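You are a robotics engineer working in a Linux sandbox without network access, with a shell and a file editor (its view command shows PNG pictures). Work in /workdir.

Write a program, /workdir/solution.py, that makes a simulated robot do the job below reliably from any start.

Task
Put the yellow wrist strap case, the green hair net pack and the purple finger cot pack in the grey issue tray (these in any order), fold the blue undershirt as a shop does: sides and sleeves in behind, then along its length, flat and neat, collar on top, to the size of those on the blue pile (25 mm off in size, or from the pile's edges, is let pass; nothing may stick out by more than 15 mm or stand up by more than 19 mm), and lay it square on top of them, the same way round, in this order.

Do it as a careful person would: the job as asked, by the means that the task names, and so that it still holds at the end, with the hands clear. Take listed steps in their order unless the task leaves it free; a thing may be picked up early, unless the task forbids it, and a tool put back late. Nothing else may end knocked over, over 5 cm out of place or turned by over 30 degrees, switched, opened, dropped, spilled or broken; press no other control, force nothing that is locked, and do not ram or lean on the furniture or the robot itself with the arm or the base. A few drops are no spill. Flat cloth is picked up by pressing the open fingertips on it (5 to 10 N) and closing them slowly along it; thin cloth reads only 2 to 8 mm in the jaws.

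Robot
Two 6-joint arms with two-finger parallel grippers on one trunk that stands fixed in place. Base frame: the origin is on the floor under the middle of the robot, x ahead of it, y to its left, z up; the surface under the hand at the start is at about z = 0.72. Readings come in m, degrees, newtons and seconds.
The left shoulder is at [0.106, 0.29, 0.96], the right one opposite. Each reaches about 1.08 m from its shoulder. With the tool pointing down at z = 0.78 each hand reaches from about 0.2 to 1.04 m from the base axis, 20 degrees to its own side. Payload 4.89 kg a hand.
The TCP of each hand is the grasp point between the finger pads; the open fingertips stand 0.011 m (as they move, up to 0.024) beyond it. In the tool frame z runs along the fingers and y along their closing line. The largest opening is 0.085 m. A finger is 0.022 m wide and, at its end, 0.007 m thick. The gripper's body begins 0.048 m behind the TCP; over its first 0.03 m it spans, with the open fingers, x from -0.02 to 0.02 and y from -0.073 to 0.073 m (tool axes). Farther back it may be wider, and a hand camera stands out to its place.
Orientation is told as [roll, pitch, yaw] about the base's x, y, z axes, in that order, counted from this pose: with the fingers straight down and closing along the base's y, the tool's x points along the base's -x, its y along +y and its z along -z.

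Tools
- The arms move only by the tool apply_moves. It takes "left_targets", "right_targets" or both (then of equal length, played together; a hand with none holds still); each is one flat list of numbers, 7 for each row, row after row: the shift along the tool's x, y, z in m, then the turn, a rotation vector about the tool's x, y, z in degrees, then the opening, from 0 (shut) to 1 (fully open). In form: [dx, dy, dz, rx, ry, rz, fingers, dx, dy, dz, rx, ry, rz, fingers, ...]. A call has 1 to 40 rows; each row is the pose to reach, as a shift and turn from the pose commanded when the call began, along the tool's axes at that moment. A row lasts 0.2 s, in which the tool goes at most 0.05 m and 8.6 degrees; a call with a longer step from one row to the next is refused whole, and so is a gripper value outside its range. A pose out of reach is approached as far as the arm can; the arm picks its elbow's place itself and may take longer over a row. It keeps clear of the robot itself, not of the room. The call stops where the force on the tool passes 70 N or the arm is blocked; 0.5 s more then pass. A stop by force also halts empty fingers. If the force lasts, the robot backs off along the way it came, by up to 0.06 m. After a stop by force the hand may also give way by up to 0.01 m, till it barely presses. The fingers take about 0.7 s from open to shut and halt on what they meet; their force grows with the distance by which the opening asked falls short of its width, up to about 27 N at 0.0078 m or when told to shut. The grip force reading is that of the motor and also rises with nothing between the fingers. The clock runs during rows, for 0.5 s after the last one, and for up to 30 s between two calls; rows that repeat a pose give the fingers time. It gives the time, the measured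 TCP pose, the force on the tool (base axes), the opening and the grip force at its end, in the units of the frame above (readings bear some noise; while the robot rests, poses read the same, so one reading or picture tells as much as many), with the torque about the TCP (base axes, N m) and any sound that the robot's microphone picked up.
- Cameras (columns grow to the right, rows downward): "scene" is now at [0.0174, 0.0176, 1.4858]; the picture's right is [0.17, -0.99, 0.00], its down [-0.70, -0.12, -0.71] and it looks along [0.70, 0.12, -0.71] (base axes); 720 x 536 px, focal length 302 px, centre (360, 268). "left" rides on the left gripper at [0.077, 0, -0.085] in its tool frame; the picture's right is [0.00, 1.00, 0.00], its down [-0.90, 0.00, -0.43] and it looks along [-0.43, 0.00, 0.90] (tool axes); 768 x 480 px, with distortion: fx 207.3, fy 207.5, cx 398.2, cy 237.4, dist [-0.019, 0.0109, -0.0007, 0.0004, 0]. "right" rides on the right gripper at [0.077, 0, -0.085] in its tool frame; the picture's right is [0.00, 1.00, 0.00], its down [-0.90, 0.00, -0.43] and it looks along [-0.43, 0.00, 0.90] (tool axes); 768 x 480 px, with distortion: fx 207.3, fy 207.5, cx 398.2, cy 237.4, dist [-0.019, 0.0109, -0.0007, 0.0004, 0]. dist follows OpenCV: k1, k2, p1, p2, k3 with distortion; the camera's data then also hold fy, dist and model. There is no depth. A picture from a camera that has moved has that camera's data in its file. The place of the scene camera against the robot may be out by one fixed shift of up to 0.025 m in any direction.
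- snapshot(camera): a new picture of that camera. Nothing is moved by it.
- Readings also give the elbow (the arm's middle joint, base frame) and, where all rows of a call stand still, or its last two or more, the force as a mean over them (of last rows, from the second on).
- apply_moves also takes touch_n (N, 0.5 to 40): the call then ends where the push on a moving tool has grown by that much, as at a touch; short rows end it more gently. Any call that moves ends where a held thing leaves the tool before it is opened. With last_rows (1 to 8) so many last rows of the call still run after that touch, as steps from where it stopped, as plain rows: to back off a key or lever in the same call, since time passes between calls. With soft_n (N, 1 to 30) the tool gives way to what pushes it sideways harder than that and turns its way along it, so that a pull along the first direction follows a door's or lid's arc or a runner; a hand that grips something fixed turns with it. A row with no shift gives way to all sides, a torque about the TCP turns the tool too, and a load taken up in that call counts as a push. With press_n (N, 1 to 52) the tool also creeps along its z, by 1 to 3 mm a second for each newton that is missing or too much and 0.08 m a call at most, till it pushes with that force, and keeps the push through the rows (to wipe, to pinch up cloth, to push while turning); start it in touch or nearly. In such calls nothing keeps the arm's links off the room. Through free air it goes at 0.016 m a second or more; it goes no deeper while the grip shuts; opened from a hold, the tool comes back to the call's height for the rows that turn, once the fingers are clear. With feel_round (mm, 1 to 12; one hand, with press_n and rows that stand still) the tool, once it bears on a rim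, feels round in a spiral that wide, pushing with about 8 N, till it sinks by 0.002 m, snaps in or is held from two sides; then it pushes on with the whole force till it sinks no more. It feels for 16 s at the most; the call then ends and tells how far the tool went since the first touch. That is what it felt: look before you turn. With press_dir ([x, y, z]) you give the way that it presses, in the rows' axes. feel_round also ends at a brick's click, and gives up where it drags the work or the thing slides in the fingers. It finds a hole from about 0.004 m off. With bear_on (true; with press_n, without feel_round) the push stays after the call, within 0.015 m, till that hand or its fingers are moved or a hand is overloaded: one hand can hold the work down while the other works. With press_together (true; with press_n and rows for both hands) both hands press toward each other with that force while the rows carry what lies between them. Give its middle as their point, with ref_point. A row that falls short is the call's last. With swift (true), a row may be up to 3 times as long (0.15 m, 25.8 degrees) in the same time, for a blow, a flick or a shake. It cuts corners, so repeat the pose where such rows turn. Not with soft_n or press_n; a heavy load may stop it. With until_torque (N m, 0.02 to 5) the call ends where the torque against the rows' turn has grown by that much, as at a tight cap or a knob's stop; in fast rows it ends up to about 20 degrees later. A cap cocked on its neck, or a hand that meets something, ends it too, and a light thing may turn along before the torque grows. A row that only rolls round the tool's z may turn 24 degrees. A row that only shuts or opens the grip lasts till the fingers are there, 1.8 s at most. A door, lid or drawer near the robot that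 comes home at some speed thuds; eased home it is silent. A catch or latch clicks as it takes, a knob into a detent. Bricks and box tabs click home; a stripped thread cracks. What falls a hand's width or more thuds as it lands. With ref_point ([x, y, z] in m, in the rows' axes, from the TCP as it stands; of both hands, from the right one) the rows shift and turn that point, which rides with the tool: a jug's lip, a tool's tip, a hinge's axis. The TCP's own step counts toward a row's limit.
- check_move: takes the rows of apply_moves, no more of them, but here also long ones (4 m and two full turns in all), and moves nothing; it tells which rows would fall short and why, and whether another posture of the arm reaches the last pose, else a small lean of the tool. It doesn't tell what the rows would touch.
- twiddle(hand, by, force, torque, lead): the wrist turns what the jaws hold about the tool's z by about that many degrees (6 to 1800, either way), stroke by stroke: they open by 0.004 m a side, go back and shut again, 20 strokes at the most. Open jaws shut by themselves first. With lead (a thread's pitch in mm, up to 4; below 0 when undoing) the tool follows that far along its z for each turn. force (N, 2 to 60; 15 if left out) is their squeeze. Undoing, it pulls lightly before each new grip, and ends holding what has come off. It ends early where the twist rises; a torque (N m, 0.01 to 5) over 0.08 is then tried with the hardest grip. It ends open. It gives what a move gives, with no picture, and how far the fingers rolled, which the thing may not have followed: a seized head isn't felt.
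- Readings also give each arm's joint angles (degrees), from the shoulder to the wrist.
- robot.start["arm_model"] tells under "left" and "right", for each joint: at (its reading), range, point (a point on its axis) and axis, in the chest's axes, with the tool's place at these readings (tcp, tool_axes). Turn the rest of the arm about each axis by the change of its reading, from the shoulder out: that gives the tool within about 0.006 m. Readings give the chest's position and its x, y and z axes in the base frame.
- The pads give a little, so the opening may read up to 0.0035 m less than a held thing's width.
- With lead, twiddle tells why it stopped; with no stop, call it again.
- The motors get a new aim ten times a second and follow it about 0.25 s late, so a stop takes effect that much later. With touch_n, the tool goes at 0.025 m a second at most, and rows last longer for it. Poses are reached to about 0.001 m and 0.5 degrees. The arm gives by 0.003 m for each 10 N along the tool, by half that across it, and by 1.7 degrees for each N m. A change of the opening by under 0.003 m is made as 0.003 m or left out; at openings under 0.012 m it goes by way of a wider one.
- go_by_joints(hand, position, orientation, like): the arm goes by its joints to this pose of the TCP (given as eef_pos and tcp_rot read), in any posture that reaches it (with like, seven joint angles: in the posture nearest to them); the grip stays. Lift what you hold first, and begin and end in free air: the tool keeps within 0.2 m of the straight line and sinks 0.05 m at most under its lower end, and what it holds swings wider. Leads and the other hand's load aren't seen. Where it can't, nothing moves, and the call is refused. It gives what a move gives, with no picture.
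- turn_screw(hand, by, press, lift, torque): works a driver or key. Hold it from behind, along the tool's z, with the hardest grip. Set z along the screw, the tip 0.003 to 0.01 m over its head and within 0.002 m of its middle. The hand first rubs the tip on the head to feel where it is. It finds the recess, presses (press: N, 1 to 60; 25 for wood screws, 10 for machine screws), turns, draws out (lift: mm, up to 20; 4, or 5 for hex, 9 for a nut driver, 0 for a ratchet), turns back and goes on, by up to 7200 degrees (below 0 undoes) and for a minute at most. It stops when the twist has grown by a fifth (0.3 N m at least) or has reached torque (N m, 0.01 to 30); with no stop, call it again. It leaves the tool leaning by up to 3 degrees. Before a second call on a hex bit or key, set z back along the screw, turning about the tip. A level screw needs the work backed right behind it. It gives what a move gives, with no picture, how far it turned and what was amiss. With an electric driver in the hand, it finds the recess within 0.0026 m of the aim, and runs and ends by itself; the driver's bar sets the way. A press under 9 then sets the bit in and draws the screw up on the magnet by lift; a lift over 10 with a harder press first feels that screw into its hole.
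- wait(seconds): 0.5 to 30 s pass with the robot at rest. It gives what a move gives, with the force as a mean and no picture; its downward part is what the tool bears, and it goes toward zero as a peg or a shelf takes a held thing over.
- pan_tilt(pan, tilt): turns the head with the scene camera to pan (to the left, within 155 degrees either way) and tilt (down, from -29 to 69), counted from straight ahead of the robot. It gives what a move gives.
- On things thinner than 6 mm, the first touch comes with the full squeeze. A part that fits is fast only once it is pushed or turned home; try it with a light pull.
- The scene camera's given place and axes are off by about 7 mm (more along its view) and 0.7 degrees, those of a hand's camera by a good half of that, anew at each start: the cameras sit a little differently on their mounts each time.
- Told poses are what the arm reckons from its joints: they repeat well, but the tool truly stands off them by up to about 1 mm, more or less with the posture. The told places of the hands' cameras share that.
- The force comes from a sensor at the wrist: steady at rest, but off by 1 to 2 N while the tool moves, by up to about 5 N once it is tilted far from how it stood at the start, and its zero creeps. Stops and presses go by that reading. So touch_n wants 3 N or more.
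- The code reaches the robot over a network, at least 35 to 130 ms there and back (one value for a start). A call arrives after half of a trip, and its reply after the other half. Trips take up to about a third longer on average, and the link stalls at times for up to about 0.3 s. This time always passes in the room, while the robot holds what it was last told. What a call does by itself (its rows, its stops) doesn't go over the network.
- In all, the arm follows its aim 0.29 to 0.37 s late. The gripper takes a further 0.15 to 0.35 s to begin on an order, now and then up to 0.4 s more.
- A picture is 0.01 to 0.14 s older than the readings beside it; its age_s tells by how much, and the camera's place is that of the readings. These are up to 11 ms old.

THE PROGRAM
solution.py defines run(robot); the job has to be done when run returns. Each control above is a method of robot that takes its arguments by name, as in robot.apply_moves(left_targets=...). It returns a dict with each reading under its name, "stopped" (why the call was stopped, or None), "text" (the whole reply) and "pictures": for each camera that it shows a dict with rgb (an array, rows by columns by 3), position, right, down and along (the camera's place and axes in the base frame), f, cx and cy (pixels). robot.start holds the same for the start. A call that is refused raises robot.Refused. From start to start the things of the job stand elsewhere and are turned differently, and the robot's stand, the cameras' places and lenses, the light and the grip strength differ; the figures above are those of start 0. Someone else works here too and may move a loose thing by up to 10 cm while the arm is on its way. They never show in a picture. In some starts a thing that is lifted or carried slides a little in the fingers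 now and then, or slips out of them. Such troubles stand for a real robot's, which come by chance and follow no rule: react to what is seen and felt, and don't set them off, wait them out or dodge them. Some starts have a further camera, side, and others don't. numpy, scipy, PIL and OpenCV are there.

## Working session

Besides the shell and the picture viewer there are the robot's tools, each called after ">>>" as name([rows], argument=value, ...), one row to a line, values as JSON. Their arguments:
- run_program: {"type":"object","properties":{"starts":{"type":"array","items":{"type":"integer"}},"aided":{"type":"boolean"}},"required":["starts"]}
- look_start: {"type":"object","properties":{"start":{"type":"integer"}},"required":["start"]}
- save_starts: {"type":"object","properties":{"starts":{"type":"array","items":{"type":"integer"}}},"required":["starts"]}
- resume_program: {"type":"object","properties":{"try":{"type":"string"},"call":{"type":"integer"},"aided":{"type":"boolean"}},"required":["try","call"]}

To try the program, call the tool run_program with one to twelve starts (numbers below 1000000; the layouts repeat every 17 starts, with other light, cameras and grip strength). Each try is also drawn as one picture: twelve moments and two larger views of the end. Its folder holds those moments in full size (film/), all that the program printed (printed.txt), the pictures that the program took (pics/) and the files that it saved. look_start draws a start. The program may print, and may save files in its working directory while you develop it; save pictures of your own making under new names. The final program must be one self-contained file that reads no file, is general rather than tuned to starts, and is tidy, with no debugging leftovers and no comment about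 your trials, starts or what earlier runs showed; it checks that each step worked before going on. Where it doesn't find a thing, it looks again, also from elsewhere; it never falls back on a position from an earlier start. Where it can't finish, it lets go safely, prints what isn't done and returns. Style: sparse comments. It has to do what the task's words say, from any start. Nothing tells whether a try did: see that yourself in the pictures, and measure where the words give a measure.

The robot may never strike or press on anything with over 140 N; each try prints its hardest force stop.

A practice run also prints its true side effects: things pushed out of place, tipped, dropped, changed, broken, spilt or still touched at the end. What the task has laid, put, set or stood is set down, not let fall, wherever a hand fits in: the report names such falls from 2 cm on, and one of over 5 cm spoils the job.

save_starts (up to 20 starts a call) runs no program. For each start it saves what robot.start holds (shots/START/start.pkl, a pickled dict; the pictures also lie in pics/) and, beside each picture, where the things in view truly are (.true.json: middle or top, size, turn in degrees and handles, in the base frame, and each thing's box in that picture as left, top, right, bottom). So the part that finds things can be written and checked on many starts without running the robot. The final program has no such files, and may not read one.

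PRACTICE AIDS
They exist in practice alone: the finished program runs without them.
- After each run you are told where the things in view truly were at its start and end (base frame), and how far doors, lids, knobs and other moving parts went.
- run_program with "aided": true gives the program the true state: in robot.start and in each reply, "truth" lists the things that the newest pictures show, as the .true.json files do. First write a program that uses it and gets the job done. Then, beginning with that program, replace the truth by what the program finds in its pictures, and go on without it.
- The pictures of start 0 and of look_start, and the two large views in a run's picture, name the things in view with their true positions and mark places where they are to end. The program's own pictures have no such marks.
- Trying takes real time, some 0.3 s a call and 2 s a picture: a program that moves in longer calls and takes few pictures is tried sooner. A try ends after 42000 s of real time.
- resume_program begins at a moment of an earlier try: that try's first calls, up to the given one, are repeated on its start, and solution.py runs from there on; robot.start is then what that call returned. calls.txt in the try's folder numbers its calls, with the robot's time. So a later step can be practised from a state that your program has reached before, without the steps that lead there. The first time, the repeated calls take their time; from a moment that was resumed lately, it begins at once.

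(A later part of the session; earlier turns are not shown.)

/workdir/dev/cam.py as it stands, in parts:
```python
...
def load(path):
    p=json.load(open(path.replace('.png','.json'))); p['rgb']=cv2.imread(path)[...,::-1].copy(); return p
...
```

View /workdir/v/a.png

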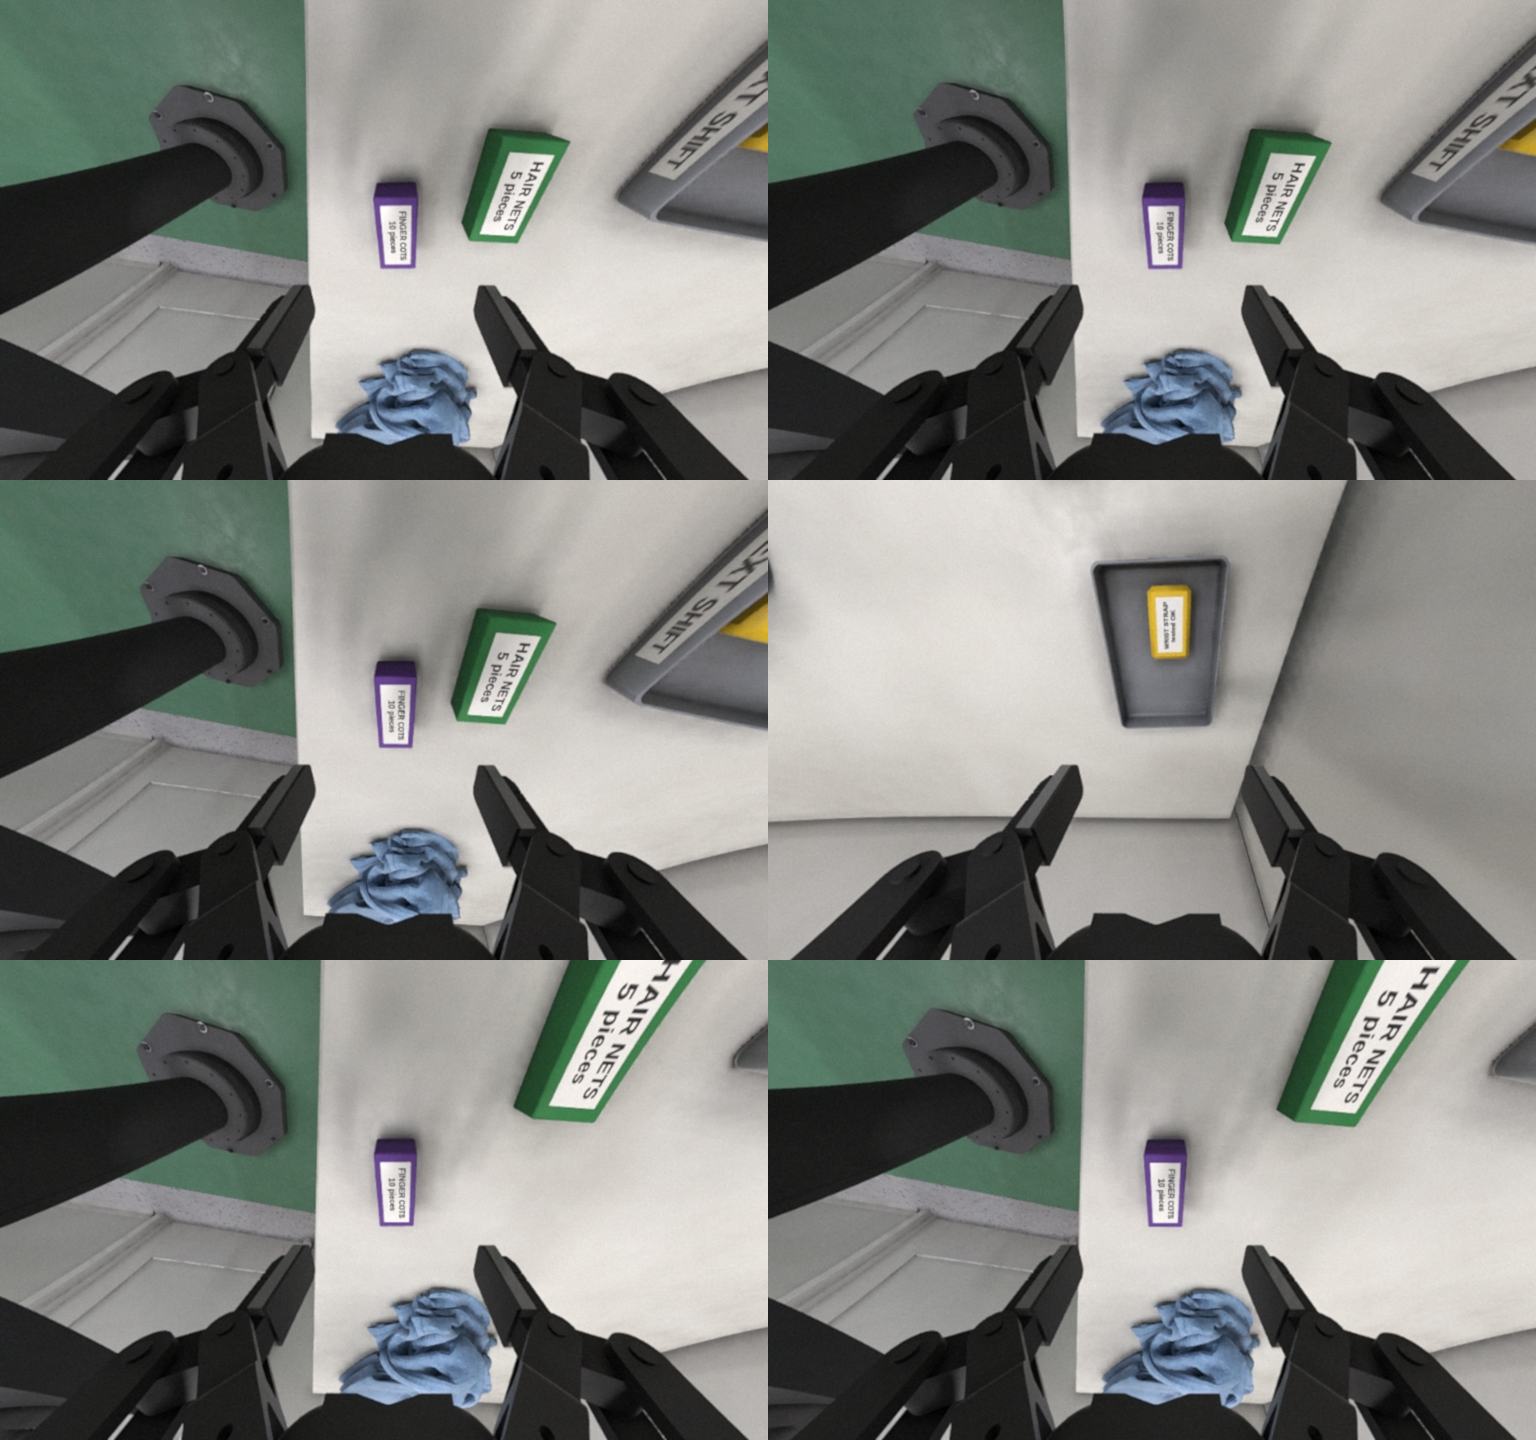

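```bash
cd /workdir && cat parts/b_see.py
```

```text
# ---------------------------------------------------------------- pictures

# Ranges of ln(B/R) and of ln(G/sqrt(RB)) after white balance.
HUES = {
    "blue": ((0.25, 1.3), (-0.16, 0.2)),
    "yellow": ((-9.0, -0.55), (0.05, 9.0)),
    "green": ((-0.4, 9.0), (0.24, 9.0)),
    "purple": ((0.0, 9.0), (-9.0, -0.22)),
}
PACKS = ("yellow", "green", "purple")
PACK_HEIGHT, TRAY_HEIGHT, TRAY_FLOOR = 0.028, 0.035, 0.004
TOP_SEAM = 0.33
BALL = np.vstack([CUBE / 3 ** 0.5, np.eye(3), -np.eye(3)]) * 1.2


def disc(radius):
    return cv2.getStructuringElement(cv2.MORPH_ELLIPSE, (2 * radius + 1,) * 2)


def grown(mask, radius):
    return cv2.dilate(mask.astype(np.uint8), disc(radius)) > 0


def opened(mask, radius):
    return cv2.morphologyEx(mask.astype(np.uint8), cv2.MORPH_OPEN, disc(radius)) > 0


def blobs(mask, least):
    """The connected parts of at least that many pixels, the largest first."""
    count, labels, stats, _ = cv2.connectedComponentsWithStats(mask.astype(np.uint8))
    order = sorted(range(1, count), key=lambda i: -stats[i, cv2.CC_STAT_AREA])
    return [labels == i for i in order if stats[i, cv2.CC_STAT_AREA] >= least]


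def border(mask):
    contours, _ = cv2.findContours(mask.astype(np.uint8), cv2.RETR_EXTERNAL, cv2.CHAIN_APPROX_NONE)
    return max(contours, key=cv2.contourArea)[:, 0]


def hull(points):
    return points[cv2.convexHull(points.astype(np.float32), returnPoints=False)[:, 0]]


def outside(polygon, points):
    """How far the points lie outside a convex, counter-clockwise polygon."""
    sides = np.roll(polygon, -1, axis=0) - polygon
    normals = sides[:, ::-1] * [1, -1] / np.linalg.norm(sides, axis=1, keepdims=True).clip(1e-9)
    return (points @ normals.T - (polygon * normals).sum(axis=1)).max(axis=-1)


class Box:
    """Stands on the table; its length runs along the heading `yaw`."""

    def __init__(self, x, y, yaw, length, width, height):
        self.xy, self.yaw, self.length, self.width, self.height = np.array([x, y]), yaw, length, width, height

    @classmethod
    def around(cls, points, height):
        (x, y), (a, b), yaw = cv2.minAreaRect((points * 1000).astype(np.float32))
        return cls(x / 1000, y / 1000, wrap(yaw + 90 * (b > a), 180), max(a, b) / 1000, min(a, b) / 1000, height)

    def placed(self, xy, yaw):
        return Box(*xy, yaw, self.length, self.width, self.height)

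    def point(self, along, aside):
        return self.xy + along * direction(self.yaw) + aside * direction(self.yaw + 90)

    def corners(self):
        return np.array([self.point(a * self.length / 2, b * self.width / 2) for a, b, _ in CUBE[:4]])

    def outside(self, points):
        return outside(self.corners(), np.asarray(points)[..., :2])

    def shadow(self, eye):
        """What the box hides of the table from that eye."""
        foot = self.corners()
        return hull(np.vstack([foot, eye[:2] + (foot - eye[:2]) * eye[2] / (eye[2] - self.height)]))


class Camera:
    """A picture and the place it was taken from; `shift` and `spin`, in the camera's axes, correct that place."""

    def __init__(self, arms, name, picture, shift=np.zeros(3), spin=np.zeros(3)):
        self.arms, self.name, self.picture = arms, name, picture
        self.rgb = cv2.GaussianBlur(np.float32(picture["rgb"]), (0, 0), 0.6) + 2
        self.axes = np.array([picture[k] for k in ("right", "down", "along")]) @ arms.frame
        self.eye = arms.local(picture["position"]) + shift @ self.axes
        self.axes = Rotation.from_rotvec(spin).as_matrix().T @ self.axes

    def project(self, points):
        c = self.picture
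        q = (points - np.float32(self.eye)) @ np.float32(self.axes.T)
        x, y = (np.clip(q[..., i] / q[..., 2].clip(0.003), -6, 6) for i in (0, 1))
        k1, k2, p1, p2, k3 = [0.0] * 5 if c.get("dist") is None else c["dist"]
        r = np.minimum(x * x + y * y, 6)
        x, y = x * k + 2 * p1 * x * y + p2 * (r + 2 * x * x), y * k + 2 * p2 * x * y + p1 * (r + 2 * y * y)
        return np.stack([c["f"] * x + c["cx"], (c.get("fy") or c["f"]) * y + c["cy"]], -1).astype(np.float32)

    def mount_error(self):
        """The shift that makes the outline of the hand's own open fingertips fit its picture."""
        pose = self.arms.measured(self.name)
        half, tip = pose.width / 2, tip_drop(TOOL_DOWN, pose.width)
        pad = np.array([[0.011, half + 0.007, tip], [0.011, half, tip], [-0.011, half, tip],
                        [-0.011, half, tip - 0.035]])
        rim = np.linspace(pad[:-1], pad[1:], 8, axis=1)[:, 1:-1]
        rim = pose.p + np.vstack([rim, rim * [1, -1, 1]]) @ pose.axes.T
        sides = self.project(rim[:, -1]) - self.project(rim[:, 0])
        normals = np.array([across(unit(v)) * (1 if i < 3 else -1) for i, v in enumerate(sides)])
        slope = np.dstack(np.gradient(cv2.GaussianBlur(np.sqrt(self.rgb.max(axis=2)), (0, 0), 1.2))[::-1])
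        best = np.zeros(3)
        for step in (0.0015, 0.0003):
            shifts = best + np.mgrid[-7:8, -7:8, -7:8].reshape(3, -1).T * step
            pixels = self.project(rim.reshape(-1, 3) - (shifts @ self.axes)[:, None])
            rise = cv2.remap(slope, pixels, None, cv2.INTER_LINEAR) * np.repeat(normals, rim.shape[1], axis=0)
            best = shifts[rise.sum(axis=(1, 2)).argmax()]
        return best

    def robot_mask(self):
        mask = np.zeros(self.rgb.shape[:2], np.uint8)
        solids = []
        for hand in HANDS:
            pose = self.arms.measured(hand)
            slack = 0.0 if hand == self.name else 0.008 if self.name in HANDS else 0.03
            solids += pose.solids(slack)
            balls = self.arms.balls(hand, pose)
            for ball in [] if balls is None else balls[:60 if hand == self.name else 90]:
                solids.append(ball[:3] + BALL * (ball[3] + slack))
        for solid in solids:
            if (solid.mean(axis=0) - self.eye) @ self.axes[2] > 0.01:
                cv2.fillConvexPoly(mask, hull(self.project(solid)).astype(np.int32), 1)
        return mask


class View:
    """A picture, redrawn as a map of the table, or of the plane at the height `floor`."""

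    def __init__(self, camera, x=(-0.1, 0.76), y=(-1.0, 0.8), step=0.002, floor=0.0):
        self.camera, self.eye, self.step = camera, camera.eye - floor * UP, step
        self.corner = np.array([x[0], y[0]])
        self.grid = np.stack(np.meshgrid(np.arange(*x, step), np.arange(*y, step)), -1).astype(np.float32)
        pixels = camera.project(np.insert(self.grid, 2, floor, axis=2))
        self.seen = cv2.remap(1 - camera.robot_mask(), pixels, None, cv2.INTER_NEAREST) > 0
        rgb = cv2.remap(camera.rgb, pixels, None, cv2.INTER_LINEAR, borderMode=cv2.BORDER_REPLICATE)
        bright = rgb[::4, ::4][self.seen[::4, ::4]]
        if len(bright) < 100:
            raise Trouble(f"the {camera.name} camera does not see the table")
        bright = bright[bright.min(axis=1) >= np.percentile(bright.min(axis=1), 65)]
        self.rgb = rgb / np.median(bright, axis=0)
        red, green, blue = cv2.split(np.log(cv2.GaussianBlur(self.rgb, (0, 0), 0.7)))
        self.cool, self.verdant = blue - red, green - (red + blue) / 2
        self.light = self.rgb.mean(axis=2)

    def mask(self, colour):
        (a, b), (c, d) = HUES[colour]
        return self.seen & (a < self.cool) & (self.cool < b) & (c < self.verdant) & (self.verdant < d) & (self.light > 0.1)

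    def sample(self, image, points):
        cells = (np.asarray(points) - self.corner) / self.step
        return ndimage.map_coordinates(np.float32(image), np.moveaxis(cells[..., ::-1], -1, 0), order=1)

    def behind(self, xy, height):
        """Where on the map a point at that height shows."""
        return self.eye[:2] + (xy - self.eye[:2]) / (1 - height / self.eye[2])

    def before(self, xy, height):
        return self.eye[:2] + (xy - self.eye[:2]) * (1 - height / self.eye[2])

    def outline(self, mask):
        """The mask's border on the table, and where it is a true edge of the thing."""
        cells = border(mask)
        return self.corner + cells * self.step, ~grown(~self.seen, 2)[cells[:, 1], cells[:, 0]]

    def covered_by(self, box, margin):
        return outside(box.shadow(self.eye), self.grid) < margin

    def fit_box(self, mask, height):
        """The box whose outline the mask shows, and the misfit."""
        solid = cv2.fillConvexPoly(np.zeros(mask.shape, np.uint8), hull(np.argwhere(mask)[:, ::-1]), 1)
        points, true = self.outline((solid > 0) & self.seen)
        if true.mean() < 0.85:
            return None, math.inf
        guess = Box.around(self.before(points, height / 2), height)

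        def misfit(values):
            return outside(Box(*values, height).shadow(self.eye), points[true][::2]) + self.step / 2

        fit = min((optimize.least_squares(misfit, start, loss="soft_l1", f_scale=0.002,
                                          x_scale=[1, 1, 1000, 1, 1], max_nfev=30)
                   for start in ([*guess.xy, guess.yaw + spin, guess.length, guess.width]
                                 for spin in (0, 45, 90, -45))), key=lambda fit: fit.cost)
        return Box.around(Box(*fit.x, height).corners(), height), float(np.abs(fit.fun).mean())

    def sharpen(self, box, image, reach):
        """Moves each side of the box's top to where the image rises most steeply outward."""
        offsets, fits = np.arange(-reach, reach, 0.0005), []
        for yaw in box.yaw + np.arange(-5, 5.1, 0.5):
            strength, ends = 0.0, []
            for k, (size, span) in enumerate([(box.length, box.width), (box.width, box.length)] * 2):
                normal = direction(yaw + 90 * k)
                side = box.xy + np.linspace(-0.4, 0.4, 25)[:, None] * span * across(normal)
                points = self.behind(side + (size / 2 + offsets)[:, None, None] * normal, box.height)
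                rise = ndimage.gaussian_filter1d(self.sample(image, points), 2, axis=0, order=1)
                rise = (rise * (self.sample(self.seen, points).min(axis=0) > 0.5)).mean(axis=1) - 1e-6 * np.abs(offsets)
                strength += rise.max()
                ends.append(size / 2 + offsets[rise.argmax()])
            xy = box.xy + (direction(yaw) * (ends[0] - ends[2]) + direction(yaw + 90) * (ends[1] - ends[3])) / 2
            fits.append((strength, Box(*xy, yaw, ends[0] + ends[2], ends[1] + ends[3], box.height)))
        return max(fits, key=lambda fit: fit[0])[1]


def find_edge(view, headings):
    """A table's edge: its strength, the heading of its inward normal and its offset along that."""
    things = grown(opened(view.mask("blue"), 2), 8)
    level = cv2.GaussianBlur(np.where(view.seen & ~things, view.rgb.min(axis=2), np.nan), (0, 0), 1.2)
    slope = np.nan_to_num(np.stack(np.gradient(level)[::-1], -1))
    strong = np.linalg.norm(slope, axis=2) > 0.006
    points, slope = view.grid[strong], slope[strong]
    best = (0.0, None, None)
    for angle in headings:
        depth, rise = points @ direction(angle), slope @ direction(angle)
        votes = ndimage.gaussian_filter1d(np.histogram(depth, 2000, (-1, 1), weights=rise)[0], 3)
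        best = max(best, (votes.max(), angle, votes.argmax() / 1000 - 0.9995), key=lambda b: b[0])
    return best


def find_pack(view, colour):
    mask = view.mask(colour) & (view.grid[..., 0] > (0.007 if colour == "green" else -0.05))
    for blob in blobs(grown(mask, 2), 0.0008 / view.step ** 2)[:3]:
        box, misfit = view.fit_box(blob & mask, PACK_HEIGHT)
        if misfit < 0.004 and 0.055 < box.length < 0.11 and 0.018 < box.width < 0.068:
            return box
    return None


def find_tray(view):
    table = cv2.medianBlur(np.uint8(np.where(view.seen & (view.grid[..., 0] > 0), view.light, 1).clip(0, 2) * 120), 151)
    dark = view.seen & (view.light * 120 < 0.6 * table) & (view.grid[..., 0] > 0.01)
    for colour in HUES:
        dark &= ~grown(opened(view.mask(colour), 2), 8 if colour == "blue" else 2) & ~view.mask(colour)
    dark = opened(dark, 1)
    for blob in blobs(grown(dark, 3), 1500)[:5]:
        box, misfit = view.fit_box(blob & dark, TRAY_HEIGHT)
        if misfit < 0.006 and 0.17 < box.length < 0.26 and 0.11 < box.width < 0.18:
            return view.sharpen(box, np.log(np.minimum(view.rgb.max(axis=2), 0.85)), 0.02)
    return None


def find_pile(view, height, near=None):
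    """The pile's top shirt, headed toward its collar."""
    blue = view.mask("blue") & (not near or view.covered_by(near, 0.03))
    fits = [view.fit_box(grown(blob, 4) & blue, height) for blob in blobs(opened(ndimage.binary_fill_holes(blue), 8), 10000)]
    box, misfit = min(fits + [(None, math.inf)], key=lambda fit: fit[1])
    if misfit > 0.004:
        return None
    rough = np.abs(ndimage.gaussian_laplace(view.light, 1.5))
    patch = np.mgrid[0.012:0.06:0.002, -0.06:0.06:0.002].reshape(2, -1).T
    ends = np.array([[box.point(end * (box.length / 2 - a), b) for a, b in patch] for end in (1, -1)])
    marks = view.sample(rough, view.behind(ends, height)).mean(axis=1)
    box.yaw = wrap(box.yaw + 180 * marks.argmax())
    return box


class Outline:
    """The outline of the shirt on the table, clockwise."""

    def __init__(self, view, pile):
        parts = blobs(opened(view.mask("blue"), 1) & ~view.covered_by(pile, 0.014), 0.015 / view.step ** 2)
        if not parts:
            raise Trouble("the shirt is not to be seen")
        self.view, self.mask = view, ndimage.binary_fill_holes(parts[0])
        points, true = view.outline(self.mask)
        self.points = view.before(ndimage.gaussian_filter1d(points, 1, axis=0, mode="wrap"), 0.004)[true]
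        if len(self.points) < 100:
            raise Trouble("the shirt is hidden")

    def extreme(self, angle):
        return self.points[(self.points @ direction(angle)).argmax()]

    def inward(self, point, radius=0.05):
        """The heading from a point of the outline into the cloth."""
        near = self.mask & (np.linalg.norm(self.view.grid - point, axis=2) < radius)
        return heading(self.view.grid[near].mean(axis=0) - point)

    def edge(self, point, angle):
        """Where the outline is last crossed on the way from a point along a heading."""
        way, offsets = direction(angle), self.points - point
        ahead = offsets[np.abs(offsets @ across(way)) < 0.005] @ way
        if not len(ahead):
            raise Trouble("an edge of the shirt is not to be seen")
        return point + ahead.max() * way

    def inside(self, point, inward, depth):
        """The place that deep inside the edge which runs by the point."""
        return self.edge(point + 0.05 * inward, heading(-inward)) + depth * inward

    def shoulders(self):
        """The near and far corner beside the collar, once both sides are folded in."""
        top = self.extreme(90)[1]
        x = self.points[self.points[:, 1] > top - 0.1, 0].mean()
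        sides = np.array([self.edge(np.array([x, top - 0.08]), angle) for angle in (180, 0)])
        end = np.array([self.edge(point, 90) for point in np.linspace(*sides, 24)[2:-2]])
        return np.c_[sides[:, 0], np.polyval(np.polyfit(*end.T, 1), sides[:, 0]) - 0.016]

    def onward(self, angle, sense=1):
        """The outline from its corner toward that heading on, and how far it has got from there."""
        points = self.points[::sense]
        points = np.roll(points, -(points @ direction(angle)).argmax(), axis=0)
        return points, np.maximum.accumulate(np.linalg.norm(points - points[0], axis=1))

    def straight_edge(self, angle, sense, length):
        """The heading of the edge that begins at the corner toward `angle`, or NaN if it is not straight that far."""
        points, reach = self.onward(angle, sense)
        edge = points[reach < length] - points[0]
        straight = norm(edge[-1]) > 0.7 * length and np.abs(edge @ across(unit(edge[-1]))).max() < 0.016
        return heading(edge[-1]) if straight else math.nan

    def collar(self):
        """The right and the left end of a collar that points to the robot."""
        axis = heading(self.extreme(128) - self.extreme(222)) + 90
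        for off in (0, 4, -4, 8, -8):
            right, left = self.extreme(axis + off + 9), self.extreme(axis + off - 9)
            if 0.11 < norm(left - right) < 0.17:
                return right, left
        raise Trouble("the collar does not lie free")

    def sleeve(self, angle):
        """The tip of the sleeve that points along the heading, and the end of its top seam at the neck."""
        points, reach = self.onward(angle)
        options = [i for i in np.flatnonzero(np.abs(reach - TOP_SEAM + 0.02) < 0.065) if i < len(points) - 12]
        if not options:
            raise Trouble("no sleeve lies spread out")
        neck = max(options, key=lambda i: (points[i] - points[i - 12]) @ across(unit(points[i + 12] - points[i - 12])))
        bulge = (points[:neck] - points[0]) @ across(unit(points[neck] - points[0]))
        if bulge.min() < -0.02 or bulge.max() > 0.05:
            raise Trouble("no sleeve lies spread out")
        return points[0], points[neck]

    def shows_front(self):
        """Whether the deep arc of the collar's front begins where the near sleeve's top seam ends."""
        arc = self.sleeve(165)[1] + [0.07, 0.0] + [direction(angle) * [0.088, 0.098] for angle in range(212, 250, 2)]
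        shifts = np.mgrid[-4:5, -4:5].reshape(2, -1).T * 0.002
        lines = ndimage.gaussian_laplace(np.log(self.view.light), 1.5)
        return self.view.sample(lines, arc + shifts[:, None]).mean(axis=1).max() > 0.008


class Relief:
    """Heights over the pile's top, from pictures taken side by side; the cells run along and across the pile."""

    STEP = 0.00125

    def __init__(self, cameras, pile):
        self.cells = np.moveaxis(np.mgrid[-0.23:0.23:self.STEP, -0.19:0.19:self.STEP], 0, -1)
        self.half = np.array([pile.length, pile.width]) / 2
        xy = np.float32(pile.point(self.cells[..., :1], self.cells[..., 1:]))
        blur = lambda image, sigma: cv2.GaussianBlur(image, (0, 0), sigma)
        layers = [np.dstack([np.log(np.float32(c.picture["rgb"]).mean(axis=2) + 2), 1 - c.robot_mask()]) for c in cameras]

        def likeness(height):
            grains = []
            for camera, layer in zip(cameras, layers):
                pixels = camera.project(np.insert(xy, 2, pile.height + height, axis=2))
                grey, seen = cv2.split(cv2.remap(layer, pixels, None, cv2.INTER_CUBIC))
                grain = (blur(grey, 0.8) - blur(grey, 3)) * (blur(seen, 3) > 0.99)
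                grains.append(grain / np.sqrt(blur(grain ** 2, 3) + 1e-6))
            return blur(sum(a * b for a, b in itertools.combinations(grains, 2)) * (grains[1] != 0), 5)

        heights = np.arange(-0.03, 0.08, 0.002)
        scores = ndimage.gaussian_filter1d(np.array([likeness(h) for h in heights]), 0.7, axis=0)
        self.height = heights[cv2.medianBlur(np.uint8(scores.argmax(axis=0)), 13)]
        views = [View(camera, *(pile.xy[:, None] + 0.4 * SPAN)) for camera in cameras]

        def blue_part(height, mask=True):
            for view in views:
                mask &= view.sample(view.mask("blue") | ~view.seen, view.behind(xy, pile.height + height)) > 0.5
            for blob in blobs(opened(mask, 4), 0.03 / self.STEP ** 2):
                return blob
            raise Trouble("the shirt is not to be seen on the pile")

        self.cloth = blue_part(self.height[..., None], (scores.max(axis=0) > 0.5) & (self.height > 0.005))
        self.silhouette = blue_part(0.0)
        grey = cv2.remap(layers[1][..., 0], cameras[1].project(np.dstack([xy, pile.height + self.height])), None, cv2.INTER_LINEAR)
        chest = (np.abs(self.cells - [-0.02, 0]) < [0.06, 0.08]).all(axis=2)
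        self.printed = (cv2.morphologyEx(blur(grey, 1), cv2.MORPH_BLACKHAT, disc(12))[chest] > 0.2).mean() > 0.025

    def lumps(self, limit):
        """The places that stand higher than that, the highest first."""
        height, found = self.height * ~grown(~self.cloth, 4), []
        while height.max() > limit:
            found.append(self.cells[np.unravel_index(cv2.blur(height, (3, 3)).argmax(), height.shape)])
            height[np.linalg.norm(self.cells - found[-1], axis=2) < 0.045] = 0
        return found

    def corner(self, side):
        cells = self.cells[self.cloth]
        return cells[(cells @ [1, side]).argmax()]

    def top_edge(self, mask, aside):
        return self.cells[mask & (np.abs(self.cells[..., 1] - aside) < 0.008), 0].max(initial=0.1)

    def seams(self):
        """Places along the shoulder seams, from both corners inward."""
        asides = [self.corner(side)[1] - side * depth for side in SPAN for depth in (0.004, 0.026, 0.048)]
        return [np.array([self.top_edge(self.cloth, aside) - 0.011, aside]) for aside in asides]

    def shortfalls(self):
        """For each shoulder that lies short of the pile's corner, a place on it and the stroke that draws it there."""
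        strokes = []
        for side in SPAN:
            corner = self.corner(side)
            aside = corner[1] - 0.022 * side
            top = self.top_edge(self.cloth, aside)
            goal = max(self.half[0], self.top_edge(self.silhouette, aside)) - 0.004
            short = np.clip([goal - top, self.half[1] - 0.002 - side * corner[1]], 0, [0.022, 0.012])
            if norm(short) > 0.007:
                strokes.append((np.array([top - 0.02, aside]), (short + 0.003 * unit(short)) * [1, side]))
        return strokes

    def edges(self, mask):
        """How far the mask reaches beyond the pile's edges: [[near, right], [far, left]]."""
        return np.percentile(self.cells[mask], (0.3, 99.7), axis=0) * SPAN[:, None] - self.half

    def overhang(self):
        return self.edges(self.silhouette).max()
```

```bash
cd /workdir && for k in 046 058 070 090 116; do python - <<EOF
import json,numpy as np
d=json.load(open('runs/071_start138/pics/${k}_left.json'))
R=np.array([d['right'],d['down'],d['along']])
M=np.array([[0,1,0],[-0.9,0,-0.43],[-0.43,0,0.9]])
T=np.linalg.solve(M,R)
print('$k',np.round(d['position'],3),'toolx',T[0].round(2),'y',T[1].round(2),'z',T[2].round(2))
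EOF
done; ls runs/071_start138/; cat parts/a_core.py
```

```text
046 [0.618 0.418 0.902] toolx [-0.24  0.95 -0.2 ] y [ 0.97  0.24 -0.  ] z [ 0.05 -0.2  -0.98]
058 [0.623 0.42  0.901] toolx [-0.24  0.95 -0.21] y [ 0.97  0.25 -0.  ] z [ 0.05 -0.2  -0.98]
070 [0.627 0.42  0.901] toolx [-0.26  0.95 -0.21] y [ 0.96  0.26 -0.  ] z [ 0.05 -0.2  -0.98]
090 [0.608 0.343 0.902] toolx [-0.24  0.95 -0.21] y [0.97 0.25 0.  ] z [ 0.05 -0.2  -0.98]
116 [0.611 0.345 0.901] toolx [-0.26  0.95 -0.21] y [ 0.96  0.26 -0.  ] z [ 0.05 -0.2  -0.98]
calls.txt
film
film.png
log.txt
pics
printed.txt
solution.py
v001.pkl
v001.png
v002.pkl
v002.png
v003.pkl
v003.png
v004.pkl
v004.png
v005.pkl
v005.png
v006.pkl
v006.png
v007.pkl
v007.png
v008.pkl
v008.png
v009.pkl
v009.png
v010.pkl
v010.png
v011.pkl
v011.png
v012.pkl
v012.png
v013.pkl
v013.png
v014.pkl
v014.png
v015.pkl
v015.png
v016.pkl
v016.png
v017.pkl
v017.png
v018.pkl
v018.png
v019.pkl
v019.png
v020.pkl
v020.png
v021.pkl
v021.png
v022.pkl
v022.png
v023.pkl
v023.png
v024.pkl
v024.png
v025.pkl
v025.png
v026.pkl
v026.png
v027.pkl
v027.png
v028.pkl
v028.png
v029.pkl
v029.png
v030.pkl
v030.png
v031.pkl
v031.png
v032.pkl
v032.png
v033.pkl
v033.png
v034.pkl
v034.png
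v035.pkl
v035.png
v036.pkl
v036.png
v037.pkl
v037.png
v038.pkl
v038.png
v039.pkl
v039.png
v040.pkl
v040.png
v041.pkl
v041.png
v042.pkl
v042.png
v043.pkl
v043.png
v044.pkl
v044.png
v045.pkl
v045.png
v046.pkl
v046.png
v047.pkl
v047.png
v048.pkl
v048.png
v049.pkl
v049.png
v050.pkl
v050.png
v051.pkl
v051.png
v052.pkl
v052.png
v053.pkl
v053.png
v054.pkl
v054.png
v055.pkl
v055.png
import contextlib
import functools
import itertools
import math

import cv2
import numpy as np
from scipy import ndimage, optimize
from scipy.spatial import cKDTree
from scipy.spatial.distance import cdist
from scipy.spatial.transform import Rotation

HANDS = ("left", "right")
SIDE = {"left": 1, "right": -1}
OTHER = {"left": "right", "right": "left"}
UP = np.array([0.0, 0.0, 1.0])
SPAN = np.array([-1.0, 1.0])
TOOL_DOWN = np.diag([-1.0, 1.0, -1.0])
CUBE = np.array([[x, y, z] for z in (1, -1) for x, y in ((-1, 1), (-1, -1), (1, -1), (1, 1))], float)
JAW = 0.085
TABLE_HEIGHT, TABLE_WIDTH, WALL_GAP = 0.72, 1.4, 0.012
UPPER_ARM, FOREARM, WRIST_OFFSET, WRIST_LINK, TOOL_LINK = 0.425, 0.392, 0.134, 0.1, 0.242


class Trouble(Exception):
    """A step did not work."""


class Missed(Trouble):
    """A grip found no cloth, so the shirt still lies as it did."""


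# ---------------------------------------------------------------- geometry

def norm(v):
    return float(np.linalg.norm(v))


def unit(v):
    return np.asarray(v, float) / max(norm(v), 1e-9)


def heading(v):
    return math.degrees(math.atan2(v[1], v[0]))


def direction(degrees):
    return np.array([math.cos(math.radians(degrees)), math.sin(math.radians(degrees))])


def across(v):
    return np.array([-v[1], v[0]])


def wrap(angle, period=360.0):
    return (angle + period / 2) % period - period / 2


def at(xy, z):
    return np.array([xy[0], xy[1], z], float)


def turn(axis, degrees):
    return Rotation.from_rotvec(unit(axis) * degrees, degrees=True).as_matrix()


def tool(yaw=0.0, lean=0.0):
    """Fingers down, then tipped by `lean` toward the heading `yaw`; the jaws close across it."""
    return turn(UP, yaw) @ turn([0, 1, 0], -lean) @ TOOL_DOWN


def tip_drop(axes, width):
    """How far the lowest point of the fingers lies under the TCP."""
    reach = 0.0245 - 0.057 + math.sqrt(0.057 ** 2 - (width / 2 - 0.005) ** 2)
    return reach * -axes[2, 2] + 0.011 * abs(axes[2, 0]) + width / 2 * abs(axes[2, 1])


# ---------------------------------------------------------------- arms

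class Pose:
    def __init__(self, p, axes, width):
        self.p, self.axes, self.width = np.array(p, float), axes, width

    def but(self, p=None, axes=None, width=None, by=0.0):
        return Pose(np.add(self.p if p is None else p, by),
                    self.axes if axes is None else axes,
                    self.width if width is None else width)

    def yaw(self):
        x, y, _ = self.axes.T
        return heading([y[1] - x[0], -y[0] - x[1]])

    def turn_to(self, other):
        return Rotation.from_matrix(self.axes.T @ other.axes).as_rotvec(degrees=True)

    def spin_to(self, other):
        """The tipping of the fingers (about x and y) and then the roll about them that lead to the other pose."""
        z = self.axes.T @ other.axes[:, 2]
        tipping = unit(np.cross(UP, z)) * heading([z[2], norm(z[:2])])
        return tipping + UP * heading(other.axes[:, 0] @ self.axes @ turn(tipping, norm(tipping)))

    def toward(self, other, f, spin):
        return Pose(self.p + (other.p - self.p) * f,
                    self.axes @ turn(at(spin, 0), norm(spin[:2]) * f) @ turn(UP, spin[2] * f),
                    self.width + (other.width - self.width) * f)

    def solids(self, slack=0.0):
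        """The gripper as boxes, each given by its corners."""
        half, tip = self.width / 2, tip_drop(TOOL_DOWN, self.width)
        parts = (([0, half + 0.005, tip - 0.019], [0.0125, 0.007, 0.021]),
                 ([0, half + 0.011, tip - 0.027], [0.011, 0.008, 0.02]),
                 ([0, half + 0.018, tip - 0.056], [0.018, 0.017, 0.019]),
                 ([0, half * 0.7 + 0.022, tip - 0.08], [0.02, 0.03, 0.016]),
                 ([0, 0.015, -0.08], [0.034, 0.025, 0.012]))
        return [self.p + (np.multiply(middle, [1, side, 1]) + CUBE * np.add(size, slack)) @ self.axes.T
                for side in (1, -1) for middle, size in parts]


class Arms:
    """Queues rows for both hands, in the table's frame: x from its front edge, z from its top."""

    def __init__(self, robot):
        self.robot = robot
        self.reading = robot.start
        self.walls, self.obstacles = SPAN * math.inf, []
        self.clear()
        self.set_frame(UP * TABLE_HEIGHT, np.eye(3))

    def clear(self):
        self.queue = {h: [] for h in HANDS}

    def set_frame(self, origin, frame):
        self.origin, self.frame = origin, frame
        chest = np.array(self.reading["chest position"])
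        self.base = {h: self.local(chest + [0.06, 0.42 * SIDE[h], 0.0]) for h in HANDS}
        self.sent = {h: self.measured(h) for h in HANDS}

    def local(self, point):
        return (np.asarray(point) - self.origin) @ self.frame

    def measured(self, hand):
        axes = Rotation.from_euler("xyz", self.reading[hand + "_tcp_rot"], degrees=True).as_matrix()
        return Pose(self.local(self.reading[hand + "_eef_pos"]), self.frame.T @ axes @ TOOL_DOWN,
                    min(self.width(hand), JAW))

    def width(self, hand):
        return self.reading[hand + "_gripper_width"]

    def squeezes(self, hand):
        return self.reading[hand + "_finger_force"] > 4 and self.width(hand) > self.pose(hand).width + 0.0003

    def force(self, hand):
        return self.reading[hand + "_wrist_force"] @ self.frame

    def pose(self, hand):
        return self.queue[hand][-1] if self.queue[hand] else self.sent[hand]

    def bearing(self, hand, xy):
        """Heading of the arm's plane when the hand stands over xy."""
        v = np.asarray(xy)[:2] - self.base[hand][:2]
        return heading(v) + SIDE[hand] * math.degrees(math.asin(min(1.0, WRIST_OFFSET / norm(v))))

    def links(self, hand, p, axes, slack=1.0):
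        """The arm's joints from the shoulder to the TCP, or None if the pose is out of reach."""
        base, side, z = self.base[hand], SIDE[hand], axes[:, 2]
        wrist = p - TOOL_LINK * z
        if norm((wrist - base)[:2]) < 0.2:
            return None
        out = at(direction(self.bearing(hand, wrist)), 0)
        pitch = at(across(out), 0)
        if abs(z @ pitch) > 0.94:
            return None
        link = unit(np.cross(z, pitch))
        knuckle = wrist - WRIST_LINK * link
        r, h = (knuckle - base) @ out, knuckle[2] - base[2]
        cos = (r * r + h * h - UPPER_ARM ** 2 - FOREARM ** 2) / (2 * UPPER_ARM * FOREARM)
        if not -0.88 - 0.03 * slack < cos < 0.975 + 0.024 * slack:
            return None
        bend = math.acos(cos)
        lift = math.atan2(r, h) - math.atan2(FOREARM * math.sin(bend), UPPER_ARM + FOREARM * cos)
        nod = math.degrees(lift + bend + math.atan2(link[2], link @ out))
        if not (-1.6 < lift < 1.9 and -60 < nod < 268 + 6 * slack and axes[:, 0] @ link < 0.985):
            return None
        elbow = base + UPPER_ARM * (out * math.sin(lift) + UP * math.cos(lift))
        inward = -side * WRIST_OFFSET * pitch
        return np.array([base, base + inward, elbow + inward, elbow, knuckle - inward, knuckle, wrist, p])

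    def roll(self, hand, pose):
        z = pose.axes[:, 2]
        link = np.cross(z, at(direction(self.bearing(hand, pose.p - TOOL_LINK * z) + 90), 0))
        return heading([-pose.axes[:, 0] @ link, pose.axes[:, 1] @ link])

    def reaches(self, hand, pose):
        if self.links(hand, pose.p, pose.axes, 0.0) is None:
            return False
        balls = self.balls(hand, pose)
        return self.wall_gap(balls) > 0.016 and (balls[:80, 2] - balls[:80, 3]).min() > 0

    def overlap(self, pose, steepness=10.0):
        """How far the gripper would have to rise to clear the obstacles, whose sides count as slopes."""
        points = np.vstack(pose.solids())
        return max([(box.height - steepness * (box.outside(points) - 0.015).clip(0) - points[:, 2]).max()
                    for box in self.obstacles] + [-1.0])

    def wall_gap(self, balls):
        return ((self.walls - balls[:, 1:2]) * SPAN - balls[:, 3:]).min()

    def balls(self, hand, pose):
        """The arm as a chain of balls (x, y, z, radius), or None if the pose is out of reach."""
        links = self.links(hand, pose.p, pose.axes)
        if links is None:
            return None
        base, shoulder, upper, elbow, fore, knuckle, wrist, _ = links
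        beyond = lambda a, b: a + 0.028 * unit(a - b)
        on_tool = lambda *v: pose.p + pose.axes @ v
        half = 0.035 + pose.width / 5
        starts, ends, radii = map(np.array, zip(
            (base, beyond(shoulder, base), 0.06), (shoulder, upper, 0.058), (beyond(upper, elbow), elbow, 0.06),
            (elbow, fore, 0.042), (beyond(fore, knuckle), knuckle, 0.042), (beyond(knuckle, wrist), wrist, 0.042),
            (on_tool(0, 0, -0.27), on_tool(0, 0, -0.1), 0.042),
            (on_tool(0.04, 0, -0.12), on_tool(0.08, 0, -0.095), 0.022),
            (on_tool(0, -half, -0.075), on_tool(0, half, -0.075), 0.024),
            (on_tool(0, 0, -0.05), on_tool(0, 0, 0.01), 0.015)))
        return np.c_[np.linspace(starts, ends, 10, axis=1).reshape(-1, 3), np.repeat(radii, 10)]

    def gap(self, poses, walls=True):
        """Free space between the arms and to the walls; negative also if a pose is out of reach."""
        a, b = (self.balls(h, poses[h]) for h in HANDS)
        if a is None or b is None:
            return -1.0
        between = (cdist(a[:, :3], b[:, :3]) - a[:, 3:] - b[:, 3]).min()
        return min(between, self.wall_gap(a), self.wall_gap(b)) if walls else between

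    def go(self, goals, speed=0.5, rows=1):
        """Queues straight moves that begin and end together."""
        if len(goals) > 1:
            self.level()
        spins = {}
        for hand, goal in goals.items():
            start = self.pose(hand)
            spins[hand] = start.spin_to(goal)
            if abs(self.roll(hand, goal) - self.roll(hand, start) - spins[hand][2]) > 180:
                spins[hand][2] -= math.copysign(360, spins[hand][2])
            rows = max(rows, math.ceil(norm(goal.p - start.p) / (0.2 * speed)),
                       math.ceil(norm(spins[hand]) / (8.4 if speed < 0.25 else 20)))
        for hand, goal in goals.items():
            start = self.pose(hand)
            self.queue[hand] += [start.toward(goal, (i + 1) / rows, spins[hand]) for i in range(rows)]

    def move(self, hand, p=None, axes=None, width=None, by=0.0, speed=0.5, rows=1):
        self.go({hand: self.pose(hand).but(p, axes, width, by)}, speed, rows)

    def clearance(self):
        """The least gap between the arms over the queued rows."""
        return min((self.gap({h: (self.queue[h][row:] + [self.pose(h)])[0] for h in HANDS})
                    for row in range(max(map(len, self.queue.values())))), default=1.0)

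    def travel(self, goals, speed=0.6):
        """Queues a way through free air on which the arms keep apart."""
        self.level()
        before, best = self.queue, (-math.inf, None)
        singly = [{h: goal} for h, goal in goals.items()]
        upright = {}
        for hand, goal in goals.items():
            middle = (self.pose(hand).p + goal.p) / 2
            out = (middle - self.base[hand])[:2]
            middle = at(self.base[hand][:2] + unit(out) * np.clip(norm(out), 0.5, 0.75), max(middle[2], 0.2))
            upright[hand] = Pose(middle, tool(self.bearing(hand, middle)), goal.width)
        for way in ([goals], singly, singly[::-1], [upright, goals], [upright] + singly, [upright] + singly[::-1]):
            self.queue = {h: list(rows) for h, rows in before.items()}
            for leg in way:
                self.go(leg, speed)
                self.level()
            best = max(best, (self.clearance(), self.queue), key=lambda b: b[0])
            if best[0] > min(0.03, self.gap(self.sent), self.gap({h: self.pose(h) for h in HANDS})) - 0.002:
                break
        self.queue = best[1]

    def settle(self, goals):
        """Runs what is queued and comes to rest in these poses."""
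        for _ in range(2):
            self.travel(goals)
            self.level(1)
            if not self.play():
                return
        raise Trouble("a move was stopped")

    def level(self, extra=0):
        count = max(map(len, self.queue.values())) + extra
        for hand in HANDS:
            self.queue[hand] += [self.pose(hand)] * (count - len(self.queue[hand]))

    def play(self, **options):
        """Runs the queued rows; gives the reason if they were stopped."""
        hands = [h for h in HANDS if self.queue[h]]
        self.level()
        clearance, queue = self.clearance(), self.queue
        self.clear()
        if clearance < min(0.006, self.gap(self.sent) - 0.002):
            raise Trouble("a move is out of reach or brings the arms too close together")
        for first in range(0, len(queue["left"]), 40):
            call, swift = dict(options), False
            for hand in hands:
                start, poses = self.sent[hand], queue[hand][first:first + 40]
                call[hand + "_targets"] = [
                    float(x) for q in poses
                    for x in (*(start.axes.T @ (q.p - start.p)), *start.turn_to(q), np.clip(q.width / JAW, 0, 1))]
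                swift |= any(norm(b.p - a.p) > 0.0495 or norm(a.turn_to(b)) > 8.5
                             for a, b in zip([start] + poses, poses))
            if swift:
                call["swift"] = True
            self.reading = self.robot.apply_moves(**call)
            stopped = self.reading["stopped"]
            for hand in hands:
                aim, real = queue[hand][first:first + 40][-1], self.measured(hand)
                if norm(aim.turn_to(real)) > 4:
                    aim = real.but(width=aim.width)
                elif stopped or "press_n" in options or norm(aim.p - real.p) > 0.02:
                    aim = aim.but(real.p)
                self.sent[hand] = aim
            if stopped:
                return stopped
        return None
```

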